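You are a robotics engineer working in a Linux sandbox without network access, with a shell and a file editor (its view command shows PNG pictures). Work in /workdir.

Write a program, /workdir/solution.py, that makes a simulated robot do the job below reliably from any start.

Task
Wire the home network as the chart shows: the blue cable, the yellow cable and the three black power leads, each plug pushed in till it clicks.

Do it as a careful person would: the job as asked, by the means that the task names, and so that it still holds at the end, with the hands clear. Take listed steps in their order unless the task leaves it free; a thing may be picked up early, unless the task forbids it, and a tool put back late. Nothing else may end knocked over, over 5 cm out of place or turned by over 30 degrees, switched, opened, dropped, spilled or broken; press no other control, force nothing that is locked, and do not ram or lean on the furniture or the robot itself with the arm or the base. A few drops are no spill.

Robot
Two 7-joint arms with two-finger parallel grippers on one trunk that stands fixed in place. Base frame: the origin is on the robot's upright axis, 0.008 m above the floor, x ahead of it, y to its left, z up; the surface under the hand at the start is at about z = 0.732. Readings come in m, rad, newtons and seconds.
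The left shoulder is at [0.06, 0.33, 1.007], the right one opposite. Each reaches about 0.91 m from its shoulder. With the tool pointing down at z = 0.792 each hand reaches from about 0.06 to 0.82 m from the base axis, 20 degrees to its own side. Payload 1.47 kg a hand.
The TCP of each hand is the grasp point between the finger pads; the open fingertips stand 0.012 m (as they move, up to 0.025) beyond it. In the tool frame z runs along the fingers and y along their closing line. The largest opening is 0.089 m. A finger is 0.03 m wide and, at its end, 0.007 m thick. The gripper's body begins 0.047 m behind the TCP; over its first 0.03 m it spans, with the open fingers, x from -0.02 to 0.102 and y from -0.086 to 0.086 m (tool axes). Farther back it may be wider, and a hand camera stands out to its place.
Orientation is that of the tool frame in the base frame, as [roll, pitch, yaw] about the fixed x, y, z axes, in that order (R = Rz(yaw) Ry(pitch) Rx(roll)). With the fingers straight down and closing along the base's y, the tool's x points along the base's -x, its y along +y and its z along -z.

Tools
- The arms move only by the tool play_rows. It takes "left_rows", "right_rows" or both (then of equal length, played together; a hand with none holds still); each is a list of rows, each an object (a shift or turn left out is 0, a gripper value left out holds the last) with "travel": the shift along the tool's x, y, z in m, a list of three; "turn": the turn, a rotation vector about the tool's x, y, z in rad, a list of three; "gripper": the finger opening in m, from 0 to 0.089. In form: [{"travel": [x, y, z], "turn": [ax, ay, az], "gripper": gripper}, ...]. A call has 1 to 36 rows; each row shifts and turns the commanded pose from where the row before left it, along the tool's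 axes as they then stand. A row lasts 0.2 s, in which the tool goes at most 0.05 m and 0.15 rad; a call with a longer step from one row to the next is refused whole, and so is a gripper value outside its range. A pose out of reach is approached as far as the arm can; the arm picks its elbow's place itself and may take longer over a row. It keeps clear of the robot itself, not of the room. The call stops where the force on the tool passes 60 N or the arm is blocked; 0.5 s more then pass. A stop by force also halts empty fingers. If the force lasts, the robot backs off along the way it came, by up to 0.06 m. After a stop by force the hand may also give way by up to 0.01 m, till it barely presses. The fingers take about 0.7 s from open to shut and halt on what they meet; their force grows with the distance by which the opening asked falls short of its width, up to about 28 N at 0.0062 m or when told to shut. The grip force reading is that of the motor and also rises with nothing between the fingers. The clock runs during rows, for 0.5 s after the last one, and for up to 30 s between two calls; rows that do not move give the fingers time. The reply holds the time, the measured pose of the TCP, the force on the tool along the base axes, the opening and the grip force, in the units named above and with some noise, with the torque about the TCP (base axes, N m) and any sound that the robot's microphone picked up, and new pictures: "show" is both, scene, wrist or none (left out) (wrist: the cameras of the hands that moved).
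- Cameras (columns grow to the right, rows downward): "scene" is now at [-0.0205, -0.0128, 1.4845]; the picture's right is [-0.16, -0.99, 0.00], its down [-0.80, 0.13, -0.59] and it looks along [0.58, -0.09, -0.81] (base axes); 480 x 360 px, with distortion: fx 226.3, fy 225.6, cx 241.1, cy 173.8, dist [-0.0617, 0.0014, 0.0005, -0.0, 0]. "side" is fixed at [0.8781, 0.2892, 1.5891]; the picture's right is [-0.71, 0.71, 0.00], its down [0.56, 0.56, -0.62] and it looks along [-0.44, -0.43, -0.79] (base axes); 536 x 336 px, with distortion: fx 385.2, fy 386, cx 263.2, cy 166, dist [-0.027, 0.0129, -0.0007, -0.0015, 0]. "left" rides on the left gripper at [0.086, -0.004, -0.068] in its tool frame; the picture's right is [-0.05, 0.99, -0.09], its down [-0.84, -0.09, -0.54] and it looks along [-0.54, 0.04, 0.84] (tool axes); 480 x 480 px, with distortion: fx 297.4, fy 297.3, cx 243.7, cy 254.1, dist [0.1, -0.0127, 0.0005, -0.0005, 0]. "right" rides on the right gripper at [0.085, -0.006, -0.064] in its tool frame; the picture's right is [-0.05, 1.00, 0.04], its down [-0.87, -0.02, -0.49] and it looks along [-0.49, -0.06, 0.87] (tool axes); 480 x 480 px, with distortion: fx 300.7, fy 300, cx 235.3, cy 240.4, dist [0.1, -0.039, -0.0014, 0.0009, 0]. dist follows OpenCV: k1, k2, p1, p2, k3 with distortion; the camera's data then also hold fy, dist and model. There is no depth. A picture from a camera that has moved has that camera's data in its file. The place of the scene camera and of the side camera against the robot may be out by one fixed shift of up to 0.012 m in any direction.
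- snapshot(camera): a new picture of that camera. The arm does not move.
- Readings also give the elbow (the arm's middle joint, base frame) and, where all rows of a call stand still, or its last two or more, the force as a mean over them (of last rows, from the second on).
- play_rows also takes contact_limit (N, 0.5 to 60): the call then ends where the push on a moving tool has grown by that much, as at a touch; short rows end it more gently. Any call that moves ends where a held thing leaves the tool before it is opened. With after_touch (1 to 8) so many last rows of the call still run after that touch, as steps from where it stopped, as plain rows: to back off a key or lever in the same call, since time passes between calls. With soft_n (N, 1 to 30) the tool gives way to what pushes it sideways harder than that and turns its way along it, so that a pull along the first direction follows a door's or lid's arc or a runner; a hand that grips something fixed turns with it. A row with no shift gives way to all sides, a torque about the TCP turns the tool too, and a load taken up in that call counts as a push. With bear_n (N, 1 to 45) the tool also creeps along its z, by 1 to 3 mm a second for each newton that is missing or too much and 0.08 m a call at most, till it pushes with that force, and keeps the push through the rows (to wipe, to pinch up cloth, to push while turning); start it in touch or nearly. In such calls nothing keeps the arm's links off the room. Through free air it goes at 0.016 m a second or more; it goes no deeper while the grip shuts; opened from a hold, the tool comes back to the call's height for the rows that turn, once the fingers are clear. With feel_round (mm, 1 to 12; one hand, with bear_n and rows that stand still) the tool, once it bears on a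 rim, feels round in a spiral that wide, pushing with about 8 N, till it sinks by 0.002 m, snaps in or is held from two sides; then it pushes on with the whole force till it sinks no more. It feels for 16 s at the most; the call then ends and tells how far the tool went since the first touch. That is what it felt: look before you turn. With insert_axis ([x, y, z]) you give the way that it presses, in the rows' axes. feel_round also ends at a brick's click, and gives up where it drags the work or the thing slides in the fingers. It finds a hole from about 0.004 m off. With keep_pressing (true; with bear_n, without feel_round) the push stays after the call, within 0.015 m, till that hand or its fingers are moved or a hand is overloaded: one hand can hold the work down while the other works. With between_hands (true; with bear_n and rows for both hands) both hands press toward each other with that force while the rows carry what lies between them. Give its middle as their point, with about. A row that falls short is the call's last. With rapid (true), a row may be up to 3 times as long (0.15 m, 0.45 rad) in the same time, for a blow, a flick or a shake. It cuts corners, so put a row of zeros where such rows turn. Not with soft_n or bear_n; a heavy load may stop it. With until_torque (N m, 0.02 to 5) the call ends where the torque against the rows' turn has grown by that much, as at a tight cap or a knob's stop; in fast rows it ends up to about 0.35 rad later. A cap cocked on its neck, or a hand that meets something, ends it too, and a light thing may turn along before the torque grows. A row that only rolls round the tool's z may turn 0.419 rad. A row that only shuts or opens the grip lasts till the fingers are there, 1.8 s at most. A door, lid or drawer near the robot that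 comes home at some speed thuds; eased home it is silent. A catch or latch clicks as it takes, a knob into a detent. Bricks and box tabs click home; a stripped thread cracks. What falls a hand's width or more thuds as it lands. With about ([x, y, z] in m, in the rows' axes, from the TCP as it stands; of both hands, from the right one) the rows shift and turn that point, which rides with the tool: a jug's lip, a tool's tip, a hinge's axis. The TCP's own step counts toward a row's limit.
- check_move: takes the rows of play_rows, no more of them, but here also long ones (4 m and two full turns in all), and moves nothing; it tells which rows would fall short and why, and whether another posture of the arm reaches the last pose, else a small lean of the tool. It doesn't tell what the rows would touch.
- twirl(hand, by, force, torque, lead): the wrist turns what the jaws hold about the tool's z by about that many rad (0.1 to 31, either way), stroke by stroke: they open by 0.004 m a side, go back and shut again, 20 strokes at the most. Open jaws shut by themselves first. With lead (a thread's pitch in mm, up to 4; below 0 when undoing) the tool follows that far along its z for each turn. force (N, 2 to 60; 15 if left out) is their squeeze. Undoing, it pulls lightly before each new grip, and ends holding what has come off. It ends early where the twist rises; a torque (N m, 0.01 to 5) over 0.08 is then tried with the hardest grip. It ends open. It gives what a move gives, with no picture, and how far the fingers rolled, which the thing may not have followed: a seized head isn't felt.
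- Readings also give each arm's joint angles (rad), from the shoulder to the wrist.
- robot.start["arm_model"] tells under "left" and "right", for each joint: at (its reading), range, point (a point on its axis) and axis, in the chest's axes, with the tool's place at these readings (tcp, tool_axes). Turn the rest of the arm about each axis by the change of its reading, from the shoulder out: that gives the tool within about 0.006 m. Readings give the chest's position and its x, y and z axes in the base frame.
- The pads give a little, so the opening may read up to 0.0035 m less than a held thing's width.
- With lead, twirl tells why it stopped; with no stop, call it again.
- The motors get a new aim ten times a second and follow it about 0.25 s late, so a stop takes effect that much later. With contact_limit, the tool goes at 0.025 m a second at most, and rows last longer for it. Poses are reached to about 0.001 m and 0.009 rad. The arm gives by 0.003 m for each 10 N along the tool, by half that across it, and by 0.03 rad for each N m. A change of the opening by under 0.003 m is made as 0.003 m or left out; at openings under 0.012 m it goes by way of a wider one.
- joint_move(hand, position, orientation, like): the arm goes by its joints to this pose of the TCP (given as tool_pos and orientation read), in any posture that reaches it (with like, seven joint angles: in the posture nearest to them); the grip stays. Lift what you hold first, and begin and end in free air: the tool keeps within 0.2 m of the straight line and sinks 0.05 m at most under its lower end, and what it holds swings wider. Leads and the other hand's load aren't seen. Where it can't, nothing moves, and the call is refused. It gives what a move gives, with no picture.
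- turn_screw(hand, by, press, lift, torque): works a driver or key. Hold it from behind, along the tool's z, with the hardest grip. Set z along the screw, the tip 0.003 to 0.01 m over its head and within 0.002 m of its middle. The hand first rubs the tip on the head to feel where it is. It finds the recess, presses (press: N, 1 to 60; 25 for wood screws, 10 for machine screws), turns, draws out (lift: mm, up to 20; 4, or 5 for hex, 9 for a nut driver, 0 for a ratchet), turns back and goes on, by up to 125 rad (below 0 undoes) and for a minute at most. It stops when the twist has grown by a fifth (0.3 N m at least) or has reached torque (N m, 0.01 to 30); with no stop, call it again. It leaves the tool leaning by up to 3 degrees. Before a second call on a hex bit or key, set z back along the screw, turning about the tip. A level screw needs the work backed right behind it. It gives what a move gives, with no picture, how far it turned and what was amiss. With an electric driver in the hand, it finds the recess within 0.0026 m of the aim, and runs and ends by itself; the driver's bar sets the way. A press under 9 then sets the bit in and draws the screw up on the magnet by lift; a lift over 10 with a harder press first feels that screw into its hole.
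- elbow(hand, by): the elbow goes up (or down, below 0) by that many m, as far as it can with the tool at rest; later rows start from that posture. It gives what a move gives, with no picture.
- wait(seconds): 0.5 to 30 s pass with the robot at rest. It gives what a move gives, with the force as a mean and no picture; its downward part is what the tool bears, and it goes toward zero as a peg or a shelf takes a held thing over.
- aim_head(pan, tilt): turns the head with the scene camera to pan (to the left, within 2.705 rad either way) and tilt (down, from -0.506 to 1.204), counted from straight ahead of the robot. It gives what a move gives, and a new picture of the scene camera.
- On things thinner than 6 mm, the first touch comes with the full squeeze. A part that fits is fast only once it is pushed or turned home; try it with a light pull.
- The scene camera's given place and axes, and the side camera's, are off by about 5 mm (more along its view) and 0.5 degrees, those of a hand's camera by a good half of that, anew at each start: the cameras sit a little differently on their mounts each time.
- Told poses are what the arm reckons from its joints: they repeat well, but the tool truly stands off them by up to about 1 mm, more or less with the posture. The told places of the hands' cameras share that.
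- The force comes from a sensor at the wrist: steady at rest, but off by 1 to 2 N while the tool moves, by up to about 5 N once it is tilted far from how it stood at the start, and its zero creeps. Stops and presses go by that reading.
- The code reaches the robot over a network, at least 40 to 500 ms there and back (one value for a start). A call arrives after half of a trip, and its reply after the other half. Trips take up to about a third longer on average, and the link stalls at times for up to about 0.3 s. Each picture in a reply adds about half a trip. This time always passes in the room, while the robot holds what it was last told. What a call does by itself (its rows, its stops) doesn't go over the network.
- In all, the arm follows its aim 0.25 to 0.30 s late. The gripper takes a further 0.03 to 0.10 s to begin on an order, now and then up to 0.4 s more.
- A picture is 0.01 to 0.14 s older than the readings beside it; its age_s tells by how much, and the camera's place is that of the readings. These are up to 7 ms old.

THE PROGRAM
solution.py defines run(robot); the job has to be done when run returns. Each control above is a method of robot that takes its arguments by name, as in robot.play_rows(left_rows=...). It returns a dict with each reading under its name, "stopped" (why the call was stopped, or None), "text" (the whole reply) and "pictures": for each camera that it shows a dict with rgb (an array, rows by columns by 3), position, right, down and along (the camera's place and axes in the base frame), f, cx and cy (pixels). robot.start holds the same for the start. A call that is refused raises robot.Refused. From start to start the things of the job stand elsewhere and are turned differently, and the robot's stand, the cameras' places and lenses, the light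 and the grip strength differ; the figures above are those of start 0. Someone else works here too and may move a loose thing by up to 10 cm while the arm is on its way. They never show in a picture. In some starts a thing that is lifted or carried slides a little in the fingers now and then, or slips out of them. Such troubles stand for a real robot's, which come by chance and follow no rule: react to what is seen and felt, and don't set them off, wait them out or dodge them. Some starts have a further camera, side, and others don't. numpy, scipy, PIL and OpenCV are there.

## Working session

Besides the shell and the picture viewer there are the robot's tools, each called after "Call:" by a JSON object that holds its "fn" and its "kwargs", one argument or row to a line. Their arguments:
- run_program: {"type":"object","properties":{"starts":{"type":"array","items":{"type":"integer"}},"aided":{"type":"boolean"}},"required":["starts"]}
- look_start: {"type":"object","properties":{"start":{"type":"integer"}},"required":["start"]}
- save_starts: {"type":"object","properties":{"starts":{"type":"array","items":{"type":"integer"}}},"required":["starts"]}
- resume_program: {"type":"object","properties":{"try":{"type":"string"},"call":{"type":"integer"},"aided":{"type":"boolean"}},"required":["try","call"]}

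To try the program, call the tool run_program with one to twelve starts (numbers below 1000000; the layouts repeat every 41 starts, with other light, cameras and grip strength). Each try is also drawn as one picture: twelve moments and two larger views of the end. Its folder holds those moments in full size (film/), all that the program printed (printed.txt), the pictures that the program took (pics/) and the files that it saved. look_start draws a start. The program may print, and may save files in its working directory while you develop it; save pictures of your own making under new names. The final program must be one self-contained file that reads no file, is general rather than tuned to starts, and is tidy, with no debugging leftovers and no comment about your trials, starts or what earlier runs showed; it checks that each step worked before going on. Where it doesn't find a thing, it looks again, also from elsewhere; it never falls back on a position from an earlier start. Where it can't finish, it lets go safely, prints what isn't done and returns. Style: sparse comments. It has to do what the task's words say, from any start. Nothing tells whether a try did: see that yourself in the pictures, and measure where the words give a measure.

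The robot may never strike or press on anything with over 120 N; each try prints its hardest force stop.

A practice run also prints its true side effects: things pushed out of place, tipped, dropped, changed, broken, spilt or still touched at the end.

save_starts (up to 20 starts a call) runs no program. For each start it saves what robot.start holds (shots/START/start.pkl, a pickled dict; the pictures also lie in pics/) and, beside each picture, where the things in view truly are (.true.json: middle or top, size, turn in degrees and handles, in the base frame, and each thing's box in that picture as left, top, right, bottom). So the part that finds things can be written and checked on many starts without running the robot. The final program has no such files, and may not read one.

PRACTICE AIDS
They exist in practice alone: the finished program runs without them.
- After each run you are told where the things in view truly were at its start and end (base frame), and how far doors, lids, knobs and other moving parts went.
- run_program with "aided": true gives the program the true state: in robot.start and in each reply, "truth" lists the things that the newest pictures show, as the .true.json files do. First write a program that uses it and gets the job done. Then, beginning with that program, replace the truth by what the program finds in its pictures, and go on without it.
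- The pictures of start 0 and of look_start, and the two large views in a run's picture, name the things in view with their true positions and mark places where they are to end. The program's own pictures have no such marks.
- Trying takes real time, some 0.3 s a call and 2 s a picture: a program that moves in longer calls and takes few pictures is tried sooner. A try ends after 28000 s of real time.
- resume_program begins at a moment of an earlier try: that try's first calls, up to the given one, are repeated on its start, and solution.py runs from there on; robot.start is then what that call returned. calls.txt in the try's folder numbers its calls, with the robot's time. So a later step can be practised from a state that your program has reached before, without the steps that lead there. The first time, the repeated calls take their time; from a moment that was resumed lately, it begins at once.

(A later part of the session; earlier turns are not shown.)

View /workdir/v/a.png

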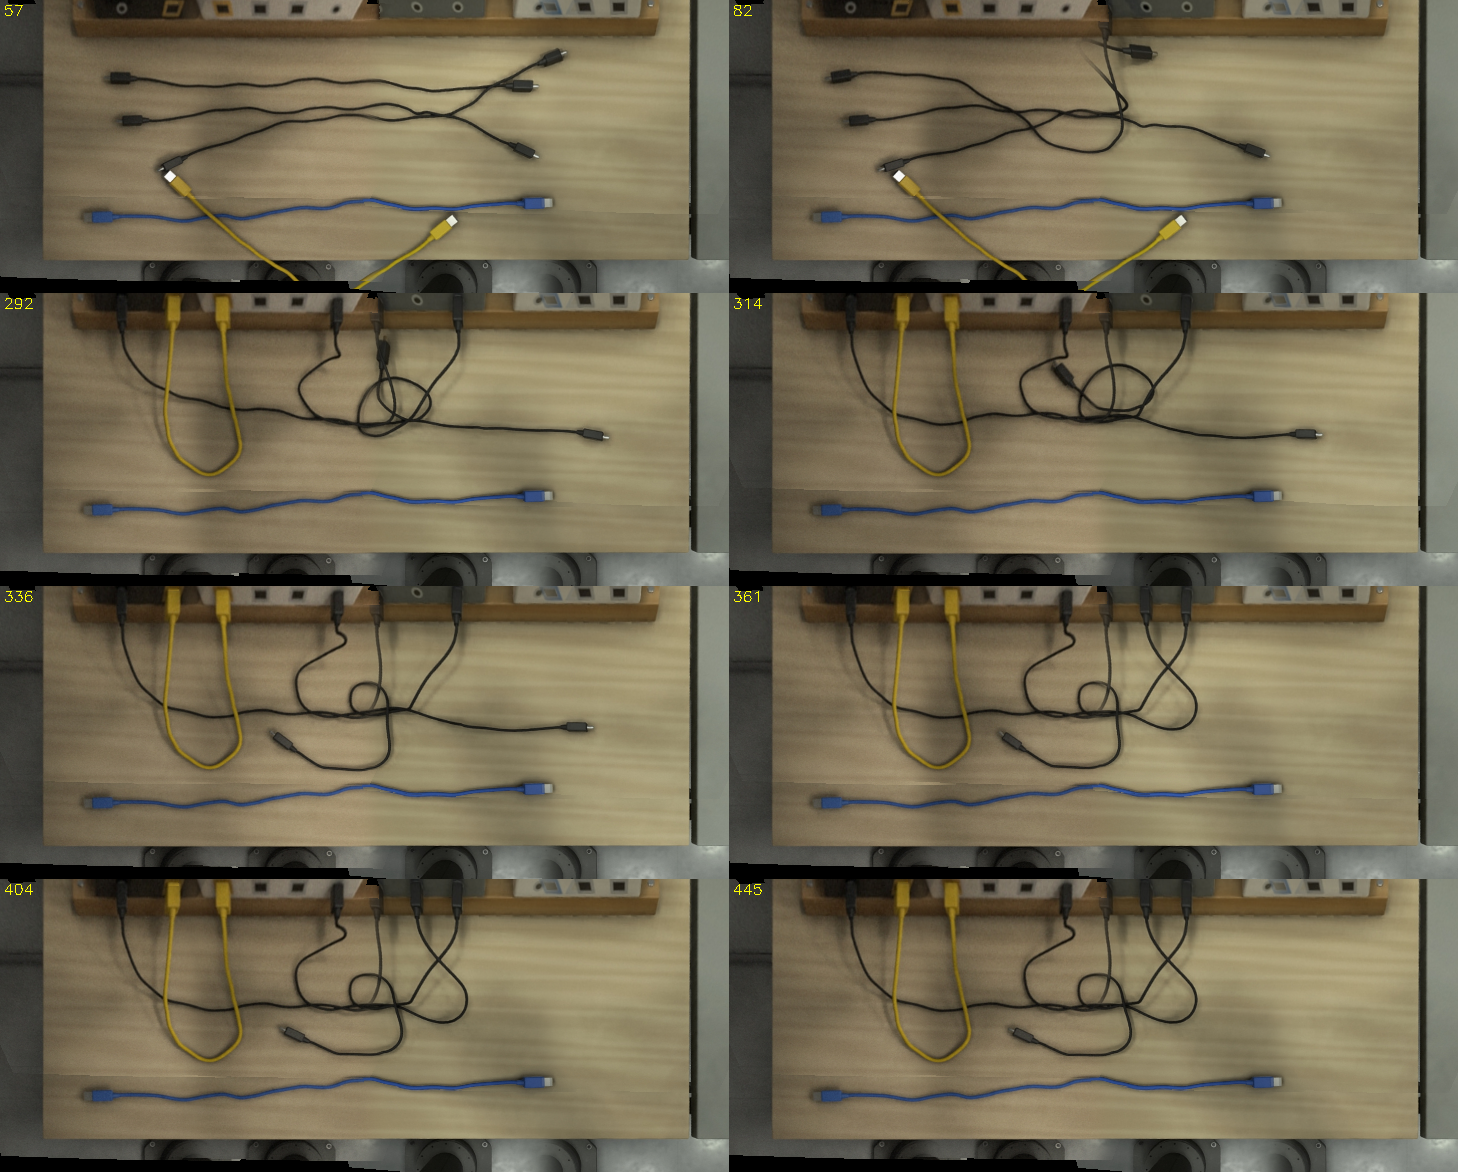

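```bash
cd /workdir/dev; wc -l p*_*.py src.py; cat p7_job.py
```

```text
   208 p1_cam.py
   100 p2_row.py
    56 p3_chart.py
   299 p4_plugs.py
   169 p5_arms.py
   163 p6_plan.py
   717 p7_job.py
  1712 src.py
  3424 total


# ---------------------------------------------------------------- the job

class Wiring:
    def __init__(self, robot):
        self.arms = Arms(robot)
        self.bench = None
        self.sockets = np.zeros((len(SOCKET_Y), 3))
        self.links = []
        self.plugs = [Plug(colour, end=end) for colour in ['black'] * 3 + ['yellow', 'blue'] for end in HANDS]
        self.leads = Leads(self.plugs)
        self.views, self.mirages, self.visits, self.grasps = [], [], [], []
        self.hold, self.pops = None, 0

    # ---- getting about

    def camera(self, hand, along, out, up, tilt):
        return stance(self.bench.point(along, out, up), self.bench.yaw, tilt, of=self.arms.eye[hand])

    def aside(self, hand):
        return self.camera(hand, 0.35 - SIDE[hand] * 0.55, 0.24, 0.29, 0.0)

    def over(self, hand, goal, height=0.115):
        """A way to the goal that keeps the hand high, and away from the devices while it turns."""
        start, ends = self.arms.now[hand], []
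        turning = abs(goal[3] - start[3]) > 0.3
        for one in (start, goal):
            _, out, up = self.bench.coordinates(one[:3])
            high = self.arms.in_reach(hand, moved(one, UP * max(0, height - up)))
            ends.append([high, moved(high, self.bench.out * max(0, 0.09 - out) * turning)])
        way = [start] + ends[0] + ends[1][::-1] + [goal]
        return [b for a, b in zip(way, way[1:]) if np.abs(a - b).max() > 0.001][:-1] + [goal]

    def look(self, goals):
        goals = {hand: self.arms.in_reach(hand, goal) for hand, goal in goals.items()}
        if not self.arms.move({hand: self.over(hand, goal) for hand, goal in goals.items()}, opening=OPEN, look=True):
            for hand, goal in goals.items():
                self.arms.guarded(hand, self.over(hand, goal), 0.02, 15)
        return [paint(self.arms.view(hand), self.bench) for hand in goals]

    def look_closely(self, hand, point):
        """Three views of a point, by this hand if it reaches far enough."""
        along, out, up = self.bench.coordinates(point)

        def goals():
            return [self.camera(hand, along + SIDE[hand] * aside, np.clip(out + nearer, 0.075, 0.33), up + 0.188, tilt)
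                    for aside, nearer, tilt in ((-0.07, 0.08, -0.05), (0.07, 0.08, -0.05), (0, -0.02, -0.22))]
        if self.arms.stretch(hand, np.array(goals())).max() > 1.03:
            hand = self.nearest_hand(point)
        self.park(OTHER[hand])
        return [self.look({hand: goal})[0] for goal in goals()]

    def park(self, *hands):
        ways = {hand: self.over(hand, self.aside(hand)) for hand in hands
                if np.abs(self.aside(hand) - self.arms.now[hand]).max() > 0.03}
        if ways and not self.arms.move(ways):
            for hand in ways:
                if np.linalg.norm((self.aside(hand) - self.arms.now[hand])[:3]) > 0.15:
                    dbg('RESET', hand)
                    self.arms.reset(hand)
                    self.arms.move({hand: [self.aside(hand)]})

    def withdraw(self, hand):
        """Takes the empty hand up. A cord that has caught on the fingers is shed by moving them."""
        arms = self.arms
        arms.move({hand: [backed(arms.now[hand], 0.035)]}, step=0.02)
        top = moved(arms.now[hand], UP * max(0.005, 0.115 - self.bench.coordinates(arms.now[hand][:3])[2]))
        for opening in (0, OPEN, PINCH):
            if arms.guarded(hand, [arms.in_reach(hand, top, 0.34)], 0.02, 7):
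                return
            dbg('SNARED', arms.force(hand))
            arms.grip(hand, opening)

    def taken(self):
        return [self.bench.coordinates(self.sockets[plug.socket])[0] for plug in self.plugs if plug.seated]

    def nearest_hand(self, point):
        """The nearer hand, unless the point is too near its shoulder."""
        stretch = {hand: self.arms.stretch(hand, stance(point, 0.0, of=TIP)) for hand in HANDS}
        near, far = sorted(HANDS, key=stretch.get)
        return far if stretch[near] < 0.255 and stretch[far] < 1.02 else near

    # ---- getting to know the place

    def find_devices(self):
        for hand in HANDS:
            self.arms.ease(hand)
        for x, y, z, tilt in ((0.36, 0.25, 1.04, 0.1), (0.42, 0.2, 1.08, 0.15), (0.32, 0.3, 1.1, 0.1)):
            self.arms.move({hand: [stance(np.array([x, SIDE[hand] * y - 0.03, z]), 0.0, tilt)] for hand in HANDS},
                           opening=OPEN, look=True)
            for hand in HANDS:
                self.arms.calibrate(hand)
            row, match = find_row([self.arms.view(hand) for hand in HANDS])
            dbg('row', row, match)
            if match > 0.25:
                self.bench = Bench(row, row[2] - SOCKET_HEIGHT)
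                if self.measure_sockets():
                    return
        raise Stuck('the devices were not found')

    def measure_sockets(self):
        matches = np.zeros(len(SOCKET_Y))
        for devices in ((0, 2), (1, 3)):
            readings = {hand: [] for hand in HANDS}
            for aside, *rest in ((-0.04, 0.15, 0.14, 0.42), (0, 0.105, 0.195, 0.1), (0.04, 0.15, 0.14, 0.42)):
                self.look({hand: self.camera(hand, aside - SOCKET_Y[SOCKET_DEVICE == device].mean(), *rest)
                           for hand, device in zip(HANDS, devices)})
                for hand in HANDS:
                    self.arms.calibrate(hand)
                    readings[hand].append(self.arms.reading)
            for hand, device in zip(HANDS, devices):
                views, own = [self.arms.view(hand, reading) for reading in readings[hand]], SOCKET_DEVICE == device
                self.sockets[own], matches[own] = find_sockets(views, self.bench.row, device)
        x, y, z = self.sockets.T
        line = np.polyfit(y, x, 1)
        dbg('sockets', matches, (np.polyval(line, y) - x) * 1000, (z - z.mean()) * 1000, np.diff(y) * -1000)
        if matches.mean() < 0.7 or np.abs(np.polyval(line, y) - x).max() > 0.004 or np.ptp(z) > 0.007:
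            return False
        row = np.array([np.polyval(line, y[0]), y[0], z.mean(), -np.arctan(line[0])])
        self.bench = Bench(row, row[2] - SOCKET_HEIGHT)
        return True

    def read_links(self):
        readings = []
        for hand, along, out in (('left', 0.3, 0.15), ('left', 0.38, 0.17), ('left', 0.24, 0.13),
                                 ('right', 0.46, 0.13), ('right', 0.38, 0.15), ('right', 0.32, 0.19)):
            self.park(OTHER[hand])
            links = read_chart(self.look({hand: self.camera(hand, along, out, 0.27, 0.85)})[0], self.bench.row)
            dbg('chart', links)
            if links:
                readings.append(sorted(links, key=lambda link: link[1:]))
                if readings.count(readings[-1]) > 1:
                    break
        if not readings:
            raise Stuck('the chart could not be read')
        self.links = max(readings, key=readings.count)

    def touch_table(self):
        """Finds the table's height with the fingers, at a bare spot for each hand."""
        heights = []
        for hand in HANDS:
            self.park(OTHER[hand])
            spots = self.bench.point(*lattice(0.35 - SIDE[hand] * np.arange(0.1, 0.38, 0.02),
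                                              np.arange(0.07, 0.25, 0.01), [0]).T)
            stances = stance(spots, self.bench.yaw, of=TIP)
            down = stances[(crowding(self.views, np.c_[spots, stances[:, 3]]) + self.arms.strain(hand, stances)).argmin()]
            self.arms.move({hand: self.over(hand, moved(down, UP * 0.025))}, opening=0.015)
            self.arms.guarded(hand, [moved(down, UP * 0.005)], 0.004, 5)
            if not self.arms.guarded(hand, [moved(down, UP * -0.007)], 0.001, 3.5):
                heights.append(self.arms.now[hand][2] - TIP[2] - 0.0006)
            dbg('touch', hand, heights, self.bench.table, self.arms.reading[hand + '_contact_force'])
            self.withdraw(hand)
        heights = [h for h in heights if abs(h - self.bench.table) < 0.005 and h < min(heights) + 0.0022]
        if heights:
            self.bench = Bench(self.bench.row, np.mean(heights))

    # ---- finding plugs

    def loose(self, colour=None):
        return [plug for plug in self.plugs if not plug.seated and colour in (None, plug.colour)]

    def survey(self):
        """Looks over the table, checks the seated plugs and finds the loose ones."""
        bench, self.views, widened, pops = self.bench, [], False, self.unchecked_pops()
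        for aside, *rest in ((0.35, 0.27, 0.27, -0.15), (0.15, 0.27, 0.27, -0.15),
                             (0.15, 0.21, 0.25, 0.05), (0.35, 0.21, 0.25, 0.05)):
            self.views += self.look({hand: self.camera(hand, 0.35 - SIDE[hand] * aside, *rest) for hand in HANDS})
        self.check_seats(pops)
        for colour in filter(self.loose, KINDS):
            plugs, found = self.loose(colour), []
            for least, *region in SEARCHES:
                if sum(one.match > 0.5 for one in found) < len(plugs):
                    if region[0] > 0 and not widened:
                        self.views, widened = self.views + self.look({'right': self.aside('right')}), True
                    found = distinct(found + [one for one in find_plugs(self.views, colour, bench.grid(*region))
                                              if one.match > min(0.7, least + self.distrust(one))])
            for pair in follow(plugs, found, bench):
                dbg('MIX', [tell(self, p) for p in pair])
                self.leads.mix(*pair)
            dbg('survey', colour, np.round([f.match for f in found[:9]], 2), [tell(self, p) for p in plugs])
        for plug in self.loose():
            if plug.home is None and plug.match:
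                plug.home = bench.coordinates(plug.place)[0]
            if plug.match > 0.5:
                plug.trusted = plug.pose
        self.leads.check_lengths()
        for hand in HANDS:
            self.arms.ease(hand)

    def distrust(self, found):
        """Dark things beyond the table look like plugs, and so do some on it that a closer look has ruled out."""
        beyond = found.colour == 'black' and self.bench.margin(found.place) < 0.003
        return 0.3 * beyond + 0.2 * count_near(self.mirages, found.place, 0.008)

    def unchecked_pops(self):
        return self.arms.sounds.count('pop') - self.pops

    def check_seats(self, pops):
        """After the sound of a plug coming out, sees which socket is empty."""
        shown = {plug: in_socket(self.views, self.bench, plug.colour, self.sockets[plug.socket])
                 for plug in self.plugs if plug.seated}
        for plug in sorted(shown, key=shown.get)[:pops]:
            dbg('UNSEATED', plug.socket, {p.socket: round(v, 2) for p, v in shown.items()})
            plug.seated = shown[plug] > 0.3
        self.pops += pops

    def inspect(self, hand, plug):
        """Measures a plug from close by. Returns the views, and whether they show it."""
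        along, out, up = self.bench.coordinates(plug.place)
        up = up if plug.match else 0.007
        views = self.look_closely(hand, self.bench.point(along, out, up))
        near = span(0.016, 0.002)
        found = find_plugs(views, plug.colour, self.bench.point(along + near, out + near[:, None], up), close=True)
        found = [one for one in found if one.match > 0.3 and plug is min(
            self.loose(plug.colour), key=lambda known: np.linalg.norm(one.place - known.place) if known.home else 1)]
        if not found:
            dbg('inspect: none')
            self.mirages.append(plug.place)
            return views, False
        best = max(found, key=lambda one: one.match - 20 * np.linalg.norm((one.place - plug.place)[:2]))
        raw = best.pose.copy()  # dbg
        settle(views, self.bench, best)
        plug.pose, plug.match = best.pose, best.match
        dbg('inspect', tell(self, plug, True), 'raw', round((raw[2] - self.bench.table) * 1000, 1), raw[4:])
        return views, True

    def haul_up(self, colour):
        """Draws back a cord of this colour that runs over the table's edge. Tells whether there was one."""
        edge = np.r_[lattice([-0.092], np.arange(0.0, 0.296, 0.002), [0.003]),
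                     lattice(np.arange(-0.092, 0.85, 0.002), [0.296], [0.003])]
        spots = self.bench.point(*edge.T)
        shown = known_mean(seen(self.views, colour, spots)) * (np.abs(edge[:, 0] - 0.8) > 0.015)
        for plug in self.loose(colour):
            if plug.match:
                shown[np.linalg.norm(spots - plug.place, axis=1) < 0.1] = 0
        k = shown.argmax()
        dbg('haul', colour, edge[k], shown[k])
        if shown[k] > 0.4:
            inward, along = self.bench.point(MIDDLE, 0.05, 0) - spots[k], np.clip(edge[k, 0], 0.1, 0.61)
            hanging, arc = KINDS[colour].length - 0.33, np.array([0, 0.8, 1.5])
            way = self.bench.point(along + np.copysign(max(hanging, 0.21), MIDDLE - along) * np.sin(arc),
                                   np.linspace(0.29 - 0.85 * hanging, 0.21 - 0.45 * hanging, 3), hanging * np.cos(arc))
            self.drag(colour, np.r_[spots[k], np.arctan2(inward[1], inward[0])], way, 1.5)
        return shown[k] > 0.4

    # ---- taking and laying down

    def reaches_socket(self, hand, plug, yaw, tilt):
        mouth = self.sockets[plug.socket] + self.bench.out * 0.012
        at = np.atleast_2d(stance(mouth, yaw, tilt, of=TIP))
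        return (self.arms.stretch(hand, at) < 1) & (clearance(self.bench, [], at, 0.015, 0.0) > 0)

    def hand_for(self, plug):
        """The hand that best reaches both the plug and its socket, else the one nearest the plug."""
        effort = {}
        for hand in HANDS:
            stretch = self.arms.stretch(hand, stance(plug.place, plug.pose[3], 0.25, of=TIP))
            if stretch < 1 and self.reaches_socket(hand, plug, self.bench.yaw, 0.25)[0]:
                effort[hand] = stretch + (SIDE[hand] * wrap(plug.pose[3] - self.bench.yaw) < -0.5)
        return min(effort, key=effort.get) if effort else self.nearest_hand(plug.place)

    def choose_grasp(self, hand, plug, views, to_use):
        """The best way to take the plug that the arm reaches, if there is one."""
        arms, bench, grasps = self.arms, self.bench, []
        up = bench.coordinates(plug.place)[2]
        floor = up - plug.kind.half[2] if up > 0.06 else 0.0
        for way in (by_sides, by_ends):
            width, stances, ready, cost = way(plug, bench.table + floor)
            stances = within_wrist(hand, bench, stances)
            gap = clearance(bench, self.taken(), stances, width + PLAY, floor - 0.006 if floor else 0.074)
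            ready &= self.reaches_socket(hand, plug, stances[:, 3] - wrap(plug.pose[3] - bench.yaw), stances[:, 4])
            blocked = clutter(views, stances, width + PLAY, plug)
            cost = (cost + 8 * blocked + 0.7 * (to_use & ~ready) + np.interp(gap, [-0.003, 0, 0.008], [0.85, 0.25, 0])
< truncated lines 285-452 >
...able, where it last was; its cord then draws it out."""
        if plug.match < 0.5 and plug.trusted is not None:
            looked_there, plug.pose = np.linalg.norm(plug.place - plug.trusted[:3]) < 0.03, plug.trusted
            if looked_there and occupied(views, plug.place + span(0.008, 0.002)[:, None] * plug.axis).mean() > 0.6:
                self.tow(plug, views, 0.14)

    def tow(self, plug, close_views, longest):
        """Drags a plug to a freer place by its cord, a caught one out from under the cords that cross it.

        Tells whether there was a place to take the cord.
        """
        bench, views = self.bench, close_views + self.views
        further = plug.caught * min(0.25, abs((plug.place - self.sockets[plug.socket]) @ bench.along))
        plug.caught = False
        cord = trace_cord(views, bench, plug, longest + further / 2)[2:]
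        if not len(cord):
            return False
        hand = self.nearest_hand(plug.place)
        stances = cord_grasps(hand, bench, cord)
        leash = np.linalg.norm(cord[:, :3] - plug.place, axis=1)
        cost = np.abs(leash - 0.8 * further) + 2 * clutter(views, stances + np.r_[UP * 0.002, 0, 0, 0], PINCH)
        cost += clearance(bench, self.taken(), stances, PINCH) < 0.004
        cost += (bench.margin(cord[:, :3]) < 0.018) + self.arms.strain(hand, stances)
        k = cost.argmin()
        dbg('tow cord', len(cord), 'leash', leash[k], 'cost', cost[k], bench.coordinates(cord[k, :3]))
        if cost[k] > 0.6:
            return False
        way = cord[k, :3] - plug.place
        turn, travel = lattice(span(1.2, 0.1), np.arange(0.04, 0.095, 0.01) + 0.4 * further).T
        yaws = np.arctan2(way[1], way[0]) + turn
        places = np.r_[plug.place[:2], bench.table + 0.003] + heading(yaws) * travel[:, None]
        ends = places + heading(yaws) * leash[k]
        along, out, _ = bench.coordinates(ends)
        cost = (travel + 0.03 * np.abs(turn) + 1.5 * crowding(views, np.c_[places, yaws])
                + 4 * np.maximum(0, 0.075 - bench.coordinates(places)[1])
                + 10 * np.maximum(0, np.maximum(np.abs(out - 0.15) - 0.08, np.abs(along - 0.35) - 0.39)))
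        j = cost.argmin()
        dbg('tow to', bench.coordinates(places[j]), along[j], out[j], turn[j], cost[j])
        return self.drag(plug.colour, cord[k], ends[[j]] + UP * 0.012)

    def drag(self, colour, spot, way, swing=0.3):
        """Pinches a cord near the spot (x, y, z, heading) and draws it along the way. Tells whether it got at it."""
        bench, arms, hand = self.bench, self.arms, self.nearest_hand(spot[:3])
        spot, match = fit_cord(self.look_closely(hand, spot[:3]), bench, colour, spot, swing)
        pinch = cord_grasps(hand, bench, spot[None])[0]
        dbg('cord', bench.coordinates(spot[:3]), spot[3], match)
        if match < 0.35 or clearance(bench, self.taken(), pinch[None], PINCH)[0] < 0:
            return False
        x, y, _ = way[0] - spot[:3]
        yaw = pinch[3] + wrap(np.arctan2(y, x) - spot[3]) / 2 - bench.yaw
        yaw = bench.yaw + SIDE[hand] * max(-0.5, SIDE[hand] * yaw)
        if arms.move({hand: self.over(hand, backed(pinch, 0.04))}, 0.03, PINCH):
            if arms.guarded(hand, [backed(pinch, 0.004)], 0.004, 6):
                arms.guarded(hand, [backed(pinch, -0.003)], 0.001, 3.5)
            arms.move({hand: [backed(arms.now[hand], 0.0003)]})
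            width = arms.grip(hand, 0)
            dbg('pinch', width, arms.now[hand][2] - pinch[2], arms.force(hand))
            if width > 0.0015:
                arms.guarded(hand, [backed(pinch, 0.015), *stance(way, yaw, of=TIP)], 0.012, 8)
                arms.guarded(hand, [backed(arms.now[hand], pinch[2] + 0.007 - arms.now[hand][2])], 0.004, 5)
            arms.grip(hand, PINCH + 0.006)
        self.withdraw(hand)
        return True

    # ---- telling the black leads apart

    def tug(self):
        """Draws the held plug outward, while the other hand watches, till it shows which far plug is on its cord."""
        bench, hold, leads = self.bench, self.hold, self.leads
        plug, watcher, length = hold.plug, OTHER[hold.hand], hold.plug.kind.length
        others = [other for other in self.loose(plug.colour) if other.end != plug.end and other.match]
        middle = np.mean([bench.coordinates(other.place)[0] for other in others] + [0.35 - SIDE[watcher] * 0.3])
        grid = bench.grid(middle - 0.28, middle + 0.28, 0.004, 0.32, 0.007)

        def watch():
            if others:
                follow(others, find_plugs([paint(self.arms.view(watcher), bench)], plug.colour, grid), bench, 0.04)
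            return {other: other.place for other in others if other.match}
        self.look({watcher: self.camera(watcher, middle, 0.28, 0.32, 0.05)})
        before = watch()
        tip, yaw = self.held()
        along, out, _ = bench.coordinates(tip)
        yaw += wrap(bench.yaw + SIDE[hold.hand] * np.pi / 2 - yaw)
        far = [other.place for other in leads.partners(plug) if other.home]
        outward = -SIDE[hold.hand]
        for tip in bench.point(np.arange(along, 0.35 + outward * 0.54, outward * 0.02), np.clip(out, 0.08, 0.16), 0.035):
            if far and np.linalg.norm(far - tip, axis=1).max() < length - 0.02:
                continue
            arrived = self.arms.guarded(hold.hand, [hold.at(tip, yaw)], 0.01, 6)
            self.held()
            if not self.holding():
                return
            now = watch()
            leads.check_lengths()
            taut = [other for other in leads.partners(plug)
                    if other.match and np.linalg.norm(other.place - plug.place) > length - 0.045]
            came = {other: (now[other] - before[other]) @ bench.along * outward for other in now if other in before}
            drawn = [other for other in taut if (came.get(other, 0) > 0.045 if arrived else other.seated)]
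            dbg('tug', arrived, tell(self, plug), [(tell(self, o), round(came.get(o, 0) * 1000), round(np.linalg.norm(o.place - plug.place) * 1000)) for o in others], len(leads.orders))
            if len(drawn) == 1:
                leads.join(plug, drawn[0])
            if not arrived or len(leads.partners(plug)) == 1:
                dbg('PAIRS', [(tell(self, a), tell(self, b)) for a, b in leads.pairs()[:3]], len(leads.orders))
                return

    # ---- plugging in

    def before_socket(self, out, up=0.0):
        """The stance for the held plug's tip, nose up by as much as the arm will give under the push."""
        return self.hold.at(self.sockets[self.hold.plug.socket] + self.bench.out * out + UP * up, self.bench.yaw, 0.02)

    def depth(self):
        return (self.sockets[self.hold.plug.socket] - self.held()[0]) @ self.bench.out

    def bear(self, force, pitches=(), **options):
        """Presses the plug toward its socket, giving way sideways. Rocking it through pitches frees it if it wedges."""
        arms, hand = self.arms, self.hold.hand
        axes = self.bench.axes @ tool_axes(*arms.now[hand][3:])
        give = self.bench.axes @ arms.force(hand) * [0.0001, 0, 0.0002] @ axes
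        turns = rocking(axes, np.maximum(pitches, -0.1 - arms.now[hand][4])) if pitches else np.zeros((4, 3))
        rows = [{'travel': (give / 6).tolist()} if 'feel_round' not in options else {}] * 6
        arms.call('play_rows', **{hand + '_rows': rows + [{'turn': turn.tolist()} for turn in turns]},
                  bear_n=force, about=self.hold.tip.tolist(), insert_axis=(-axes[1]).tolist(), **options)
        dbg('push', ('F' if options else 'R' if pitches else 'B') + str(force), 'depth %.1f' % (self.depth() * 1000), truly(self))

    def press_home(self):
        """Presses ever harder, feeling for the hole where the plug stands on its rim. Tells whether it clicked."""
        arms, nose, clicks = self.arms, self.hold.plug.kind.nose, self.arms.sounds.count('snap')

        def clicked():
            return arms.sounds.count('snap') > clicks
        arms.guarded(self.hold.hand, [self.before_socket(-nose - 0.006)], 0.002, 12)
        dbg('push', 14, 'depth %.1f' % (self.depth() * 1000), truly(self))
        entered, jams = 0.3 * nose, 0
        for rise in (0.0, 0.003, -0.003, None):
            for press in PRESSES:
                if not clicked() and entered < self.depth() < nose + 0.004:
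                    self.bear(*press)
            jams += self.depth() > entered
            if clicked() or rise is None or jams > 1 or self.depth() > nose + 0.002:
                return clicked()
            self.draw_back(0.004)
            arms.guarded(self.hold.hand, [self.before_socket(0.004, rise)], 0.003, 25)
            self.bear(12, feel_round=6)
            entered = 0.0 if 'sank' in str(arms.reading['stopped']) else 0.0018

    def draw_back(self, out):
        hand = self.hold.hand
        self.arms.move({hand: [moved(self.arms.now[hand], self.bench.out * (self.depth() + out))]}, step=0.003)

    def insert(self):
        """Pushes the held plug into its socket till it clicks, and lets go. Takes it back if it doesn't."""
        hold, at = self.hold, self.before_socket
        if not hold.firm or not self.reaches_socket(hold.hand, hold.plug, *at(0)[3:5])[0]:
            return
        if self.carry(at(0.08, 0.02), at(0.012, 0.018), at(0.008)):
            self.arms.guarded(hold.hand, [at(0.004)], 0.003, 10)
            dbg('before', tell(self, hold.plug, True), truly(self))
            hold.plug.seated = self.press_home()
            if hold.plug.seated:
                dbg('SEATED', hold.plug.socket)
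                self.release()
                return
            self.draw_back(0.03)
            self.carry(moved(hold.grasp.stance, UP * 0.04))
        elif self.holding():
            hold.plug.caught = True
            self.carry(moved(hold.grasp.stance, UP * 0.02))
            self.set_down()

    # ---- the whole job

    def assign(self):
        """Gives each plug its socket: the leads go to the links in their order along the row."""
        free = [link for link in self.links if not any(p.seated and p.socket in link[1:] for p in self.plugs)]
        for left, right in sorted(self.leads.pairs(), key=lambda pair: pair[1].home or 1):
            seated = {plug.socket for plug in (left, right) if plug.seated}
            link = next(one for one in (self.links if seated else free) if one[0] == left.colour and seated <= set(one))
            free = [one for one in free if one != link]
            left.socket, right.socket = link[1:]

    def turn(self, plug):
        """The order of work. Plugs that cross over go early, while the cords they may catch on are slack."""
        link = next(link for link in self.links if plug.socket in link[1:])
        side = int(-SOCKET_Y[list(link[1:])].mean() > MIDDLE)
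        crosses = plug.end != HANDS[side]
        return side if crosses and plug.colour == 'black' else 2 + 2 * side + crosses

    def in_the_way(self, plug):
        return [other for other in self.loose() if other is not plug and plug.match and other.match
                and other.shifts < 3 and under_cord(self.bench, plug, other.place)]

    def stranded(self, first):
        """The plugs that lie against the plank, or may go over the table's edge by themselves or as the first moves."""
        def at_risk(plug):
            hangs = self.bench.margin(plug.place - TAIL * plug.axis) < 0.012 and plug in self.leads.partners(first)
            return hangs or self.bench.coordinates(plug.place)[1] < 0.03 or self.bench.margin(plug.place) < 0.016
        return [plug for plug in self.loose() if plug.match and plug.shifts < 6 and at_risk(plug)]

    def looped_in(self, plug):
        """Whether a network plug lies within the loop of the other network cable."""
        loop = [other for other in self.plugs if other.colour not in ('black', plug.colour)]
        return (plug.colour != 'black' and all(other.seated for other in loop)
                and any(under_cord(self.bench, other, plug.place, 0.005) for other in loop))

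    def beside(self, plug):
        """The plugs that may have been in the fingers' way, once a plug has been missed."""
        return [other for other in self.loose() if other is not plug and plug.match and other.match
                and other.shifts < 3 and self.misses(plug) and np.linalg.norm(other.place - plug.place) < 0.05]

    def urgency(self, plug):
        """A plug that keeps failing is put off, and with it the far end of a stiff cord, which would shove it."""
        ends = [plug] if plug.colour == 'black' else self.loose(plug.colour)
        rivals = sum(self.turn(other) == self.turn(plug) for other in self.in_the_way(plug))
        return (max(end.tries for end in ends) // 6, self.turn(plug), rivals,
                self.bench.coordinates(plug.place)[1] if plug.match else 1)

    def step(self):
        """Gets the next plug one step on."""
        self.assign()
        plug = min(self.loose(), key=self.urgency)
        stranded = self.stranded(plug)[:1]
        if stranded and stranded == self.loose('yellow'):     # laid down again, it would spring back
            plug = stranded.pop()
            plug.shifts += 1
        socket, others = plug.socket, stranded or self.in_the_way(plug)
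        others = self.beside((others + [plug])[0]) + others
        if others:
            other = min(others, key=lambda one: one.shifts)
            other.shifts += 1
            if self.fetch(other, False):
                self.lay_down(None if other is plug else plug)
            return
        plug.tries += 1 if plug.match else 2
        if not plug.match and (self.haul_up(plug.colour) or plug.pose is None):
            return
        plug.caught |= plug.tries == 1 and self.looped_in(plug)
        if self.fetch(plug, True):
            self.assign()
            if plug.socket == socket and len(self.leads.partners(plug)) == 1:
                self.insert()
        if self.hold:
            self.lay_down()

    def work(self):
        self.find_devices()
        self.read_links()
        self.survey()
        self.touch_table()
        for _ in range(80):
            if all(plug.tries >= 24 for plug in self.loose()):
                if not self.unchecked_pops():
                    return
            else:
                try:
                    self.step()
                except self.arms.robot.Refused as reason:
                    print('A move was refused:', reason)
                    self.set_down()
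            self.survey()

    def finish(self):
        self.set_down()
        if self.bench:
            self.park(*HANDS)


def run(robot):
    job = Wiring(robot)
    for part in (job.work, job.finish):
        try:
            part()
        except (Stuck, robot.Refused) as reason:
            print('Stopped:', reason)
    for plug in job.loose():
        print('Not done: a %s plug is not plugged in' % plug.colour)
```

```bash
cd /workdir/dev; sed -n 280,456p p7_job.py
```

```text
            best = min(grasps, key=lambda grasp: grasp.cost)
            if arms.reaches(hand, self.over(hand, best.stance)):
                dbg('grasp', best.stance[3:], 'cost %.2f ready %d blocked %.3f width %.3f' % (best.cost, best.ready, best.clutter, best.width))
                return best
            dbg('UNREACHABLE', best.stance)
            wrists = in_room(np.array([[0, 0, -0.15]]), np.array([one.stance for one in [best] + grasps]))[:, 0]
            grasps = list(itertools.compress(grasps, np.linalg.norm(wrists[1:] - wrists[0], axis=1) > 0.025))
        return None

    def misses(self, plug):
        return count_near(self.visits, plug.place, 0.012)

    def fetch(self, plug, to_use):
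        """Takes a plug in hand; where it can't be got at, shifts it instead. Tells whether it is held."""
        unsure, misses = len(self.leads.partners(plug)) > 1, self.misses(plug)
        hand = self.hand_for(plug) if to_use and not (unsure or misses or plug.rolls) else self.nearest_hand(plug.place)
        dbg('FETCH' if to_use else 'SHIFT', hand, tell(self, plug), 'socket', plug.socket, 'tries', plug.tries, 'unsure' * unsure)
        views, found = self.inspect(hand, plug)
        if not found:
            self.uncover(plug, views)
            return False
        self.park(OTHER[hand])
        self.arms.swing_elbow(hand)
        grasp = self.choose_grasp(hand, plug, views, to_use)
        self.visits.append(plug.place)
        awkward = not grasp or grasp.clutter > 0.13 or self.bench.margin(plug.place) < 0
        if not grasp or plug.caught or misses % 3 == (0 if awkward else 2):
            if self.tow(plug, views, 0.14 if grasp and misses < 2 else 0.3) or not grasp:
                return False
        if self.pick(hand, plug, grasp):
            self.visits.pop()
            if unsure and hand == plug.end:
                self.tug()
                self.park(OTHER[hand])
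        return self.hold is not None

    def reach_round(self, hand, plug, grasp):
        """Brings the open fingers round a plug, if it is still in its place. Tells how far they fell short."""
        arms, goal = self.arms, grasp.stance
        self.grasps.append(goal[:3])
        way = arms.begin_turn(hand, self.over(hand, backed(goal, 0.042)))
        if not arms.move({hand: way}, 0.03, grasp.width + PLAY, look=True):
            return np.inf
        view, at_rest = paint(arms.view(hand), self.bench), arms.force(hand)
        pose, match = climb(lambda poses: outline_match([view], plug.colour, poses, 0.0015),
                            plug.pose, [0.0007, 0.0007, 0, 0.03, 0, 0], 1)
        dbg('hover', match, (pose - plug.pose)[:4] * 1000)
        if match < 0.4 * plug.match or np.linalg.norm(pose[:3] - plug.place) > 0.004:
            dbg('MOVED', match, (pose - plug.pose)[:4] * 1000)
            return np.inf
        for above, step, force in ((0.014, 0.005, 6), (0, 0.002, 5), (0, 0.002, 5)):
            arms.guarded(hand, [backed(goal, above)], step, force)
            short = np.linalg.norm(arms.now[hand][:3] - goal[:3])
            if short < 0.002 or np.linalg.norm(arms.force(hand) - at_rest) > 3:
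                break
        return short

    def pick(self, hand, plug, grasp):
        arms, round_nose = self.arms, plug.colour == 'black'
        short = self.reach_round(hand, plug, grasp)
        spare = arms.grip(hand, 0) - grasp.width if short < 0.005 else -1
        dbg('pick short %.4f spare %.4f' % (short, spare), arms.force(hand), arms.reading[hand + '_grasp_force'])
        if not -0.003 < spare < (0.014 if grasp.endwise else 0.0055):
            arms.grip(hand, grasp.width + PLAY)
            self.withdraw(hand)
            return False
        square = -0.0009 < spare < 0.0016 or round_nose and spare > 0.004
        (point, tool), (yaw, tilt, lean) = tool_pose(arms.reading, hand), grasp.stance[3:]
        if not grasp.endwise:
            tilt = np.arctan(-(plug.axis @ tool[:, 2]) / (plug.axis @ tool[:, 0]))
            plug.pose[2] = max(plug.pose[2], self.bench.table + plug.kind.half[2] + spare / 2 * (spare > 0.0016))
            plug.rolls = 0 if round_nose or square else (1, 1, -1, -1)[plug.tries % 4]
        elif plug.rolls:
            tilt, plug.rolls = -tilt, plug.rolls - np.sign(plug.rolls)
        if grasp.endwise: dbg('END', plug.rolls)  # dbg
        self.hold = Hold(hand, plug, grasp, (plug.tip - point) @ tool * [1, grasp.endwise, 1],
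                         yaw - self.bench.yaw - wrap(plug.pose[3] - self.bench.yaw), tilt, lean,
                         grasp.ready and square and short < 0.004)
        arms.guarded(hand, [backed(arms.now[hand], 0.028)], 0.008, 12)
        return self.holding()

    def holding(self):
        if self.hold and self.arms.opening(self.hold.hand) < min(0.009, 0.75 * self.hold.grasp.width):
            dbg('LOST', self.arms.opening(self.hold.hand))
            self.release()
        return self.hold is not None

    def release(self):
        hold, self.hold = self.hold, None
        self.arms.grip(hold.hand, max(hold.grasp.width + PLAY, self.arms.opening(hold.hand) + 0.006))
        self.withdraw(hold.hand)

    def held(self):
        """The held plug's tip and yaw; its pose is brought up to date."""
        hold, now = self.hold, self.arms.now[self.hold.hand]
        tip, yaw, kind = now[:3] + tool_axes(*now[3:]) @ hold.tip, now[3] - hold.turn, hold.plug.kind
        hold.plug.pose = hold.plug.trusted = np.r_[tip - heading(yaw) * (kind.half[0] + kind.nose), yaw, 0, 0]
        return tip, yaw

    def carry(self, *goals):
        """Carries the held plug through the stances; if its cord catches, tries once more from higher up."""
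        for height in (CARRY_HEIGHT, 2 * CARRY_HEIGHT):
            if self.holding():
                arms, hand = self.arms, self.hold.hand
                way = self.over(hand, goals[0], height + self.hold.tip[2]) + list(goals[1:])
                arrived = arms.guarded(hand, way, 0.03, 9)
                if not arrived:
                    dbg('SNAG', tell(self, self.hold.plug), self.arms.force(hand))
                    arms.guarded(hand, [moved(arms.now[hand], 0.012 * unit(arms.force(hand)))], 0.004, 25)
                self.held()
                if arrived:
                    return self.holding()
        return False

    def lay_down(self, clear_of=None):
        """Lays the held plug on a bare spot: out of another plug's way, else where a hand can go on to its socket."""
        arms, hold, bench = self.arms, self.hold, self.bench
        plug, yaw = hold.plug, self.held()[1]
        along, out, turn = lattice(np.arange(-0.03, 0.77, 0.015), np.arange(0.08, 0.265, 0.01), span(0.5, 0.5)).T
        yaws = bench.yaw + np.clip(yaw - bench.yaw + turn, -1.9, 1.9)
        places = bench.point(along, out, 0.003)
        tips = places + heading(yaws) * (plug.kind.half[0] + plug.kind.nose) + UP * (plug.kind.half[2] - 0.0025)
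        stances, way = hold.at(tips, yaws), places - plug.place
        cost = np.linalg.norm(way, axis=1) + np.maximum(0, -way @ plug.axis) + 0.06 * np.abs(turn)
        cost += 2 * arms.strain(hold.hand, stances + np.r_[UP * 0.04, 0, 0, 0], 0.955)
        cost += clearance(bench, self.taken(), stances, 0.04) < 0.004
        cost += SIDE[hold.hand] * (stances[:, 3] - bench.yaw) < -0.5
        cost += 3 * np.maximum(0, 0.08 + 0.05 * ramp(np.abs(yaws - bench.yaw), 1.0, 1.8) - out)
        tails, next_hand = places - TAIL * heading(yaws), self.nearest_hand(self.sockets[plug.socket])
        cost += 5 * np.maximum(0, 0.03 - bench.margin(tails)) + 0.1 * (SIDE[next_hand] * (yaws - bench.yaw) < -0.4)
        if clear_of:
            cost += under_cord(bench, clear_of, places, 0.025)
        else:
            cost += arms.strain(next_hand, stance(places, yaws, 0.1, of=TIP), 0.88)
        partners = [other for other in self.leads.partners(plug) if other.match]
        cost += sum(far_end_cost(bench, plug, other, places) for other in partners)
        for far in [tails] + [other.place for other in partners]:
            cost += sum(0.1 * covers(places, far, one.place) for one in self.loose() if one.match and one is not plug)
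        best = np.argsort(cost)[:700]
        crowd = crowding(self.views, np.c_[places, yaws][best])
        k = best[(cost[best] + 4 * crowd).argmin()]
        dbg('lay down', along[k], out[k], yaws[k], 'crowd', crowd[(cost[best] + 4 * crowd).argmin()])
        if self.carry(moved(stances[k], UP * 0.02)):
            arms.guarded(hold.hand, [stances[k]], 0.003, 4)
        self.set_down()

    def set_down(self):
        """Lowers a held plug onto whatever is under it, clear of the devices, and lets go."""
        if not self.hold:
            return
        arms, hold = self.arms, self.hold
        _, out, up = self.bench.coordinates(self.held()[0])
        if up > 0.018:
            clear = moved(arms.now[hold.hand], self.bench.out * max(0, 0.04 - out))
            arms.guarded(hold.hand, [clear], 0.004, 25)
            arms.guarded(hold.hand, [moved(clear, UP * (hold.plug.kind.half[2] - up))], 0.003, 6)
            self.held()
        self.release()

    # ---- shifting a plug that can't be got at

    def uncover(self, plug, views):
        """A plug that isn't seen may lie under another cable, where it last was; its cord then draws it out."""
        if plug.match < 0.5 and plug.trusted is not None:
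            looked_there, plug.pose = np.linalg.norm(plug.place - plug.trusted[:3]) < 0.03, plug.trusted
            if looked_there and occupied(views, plug.place + span(0.008, 0.002)[:, None] * plug.axis).mean() > 0.6:
                self.tow(plug, views, 0.14)

    def tow(self, plug, close_views, longest):
        """Drags a plug to a freer place by its cord, a caught one out from under the cords that cross it.

        Tells whether there was a place to take the cord.
        """
        bench, views = self.bench, close_views + self.views
        further = plug.caught * min(0.25, abs((plug.place - self.sockets[plug.socket]) @ bench.along))
        plug.caught = False
        cord = trace_cord(views, bench, plug, longest + further / 2)[2:]
```

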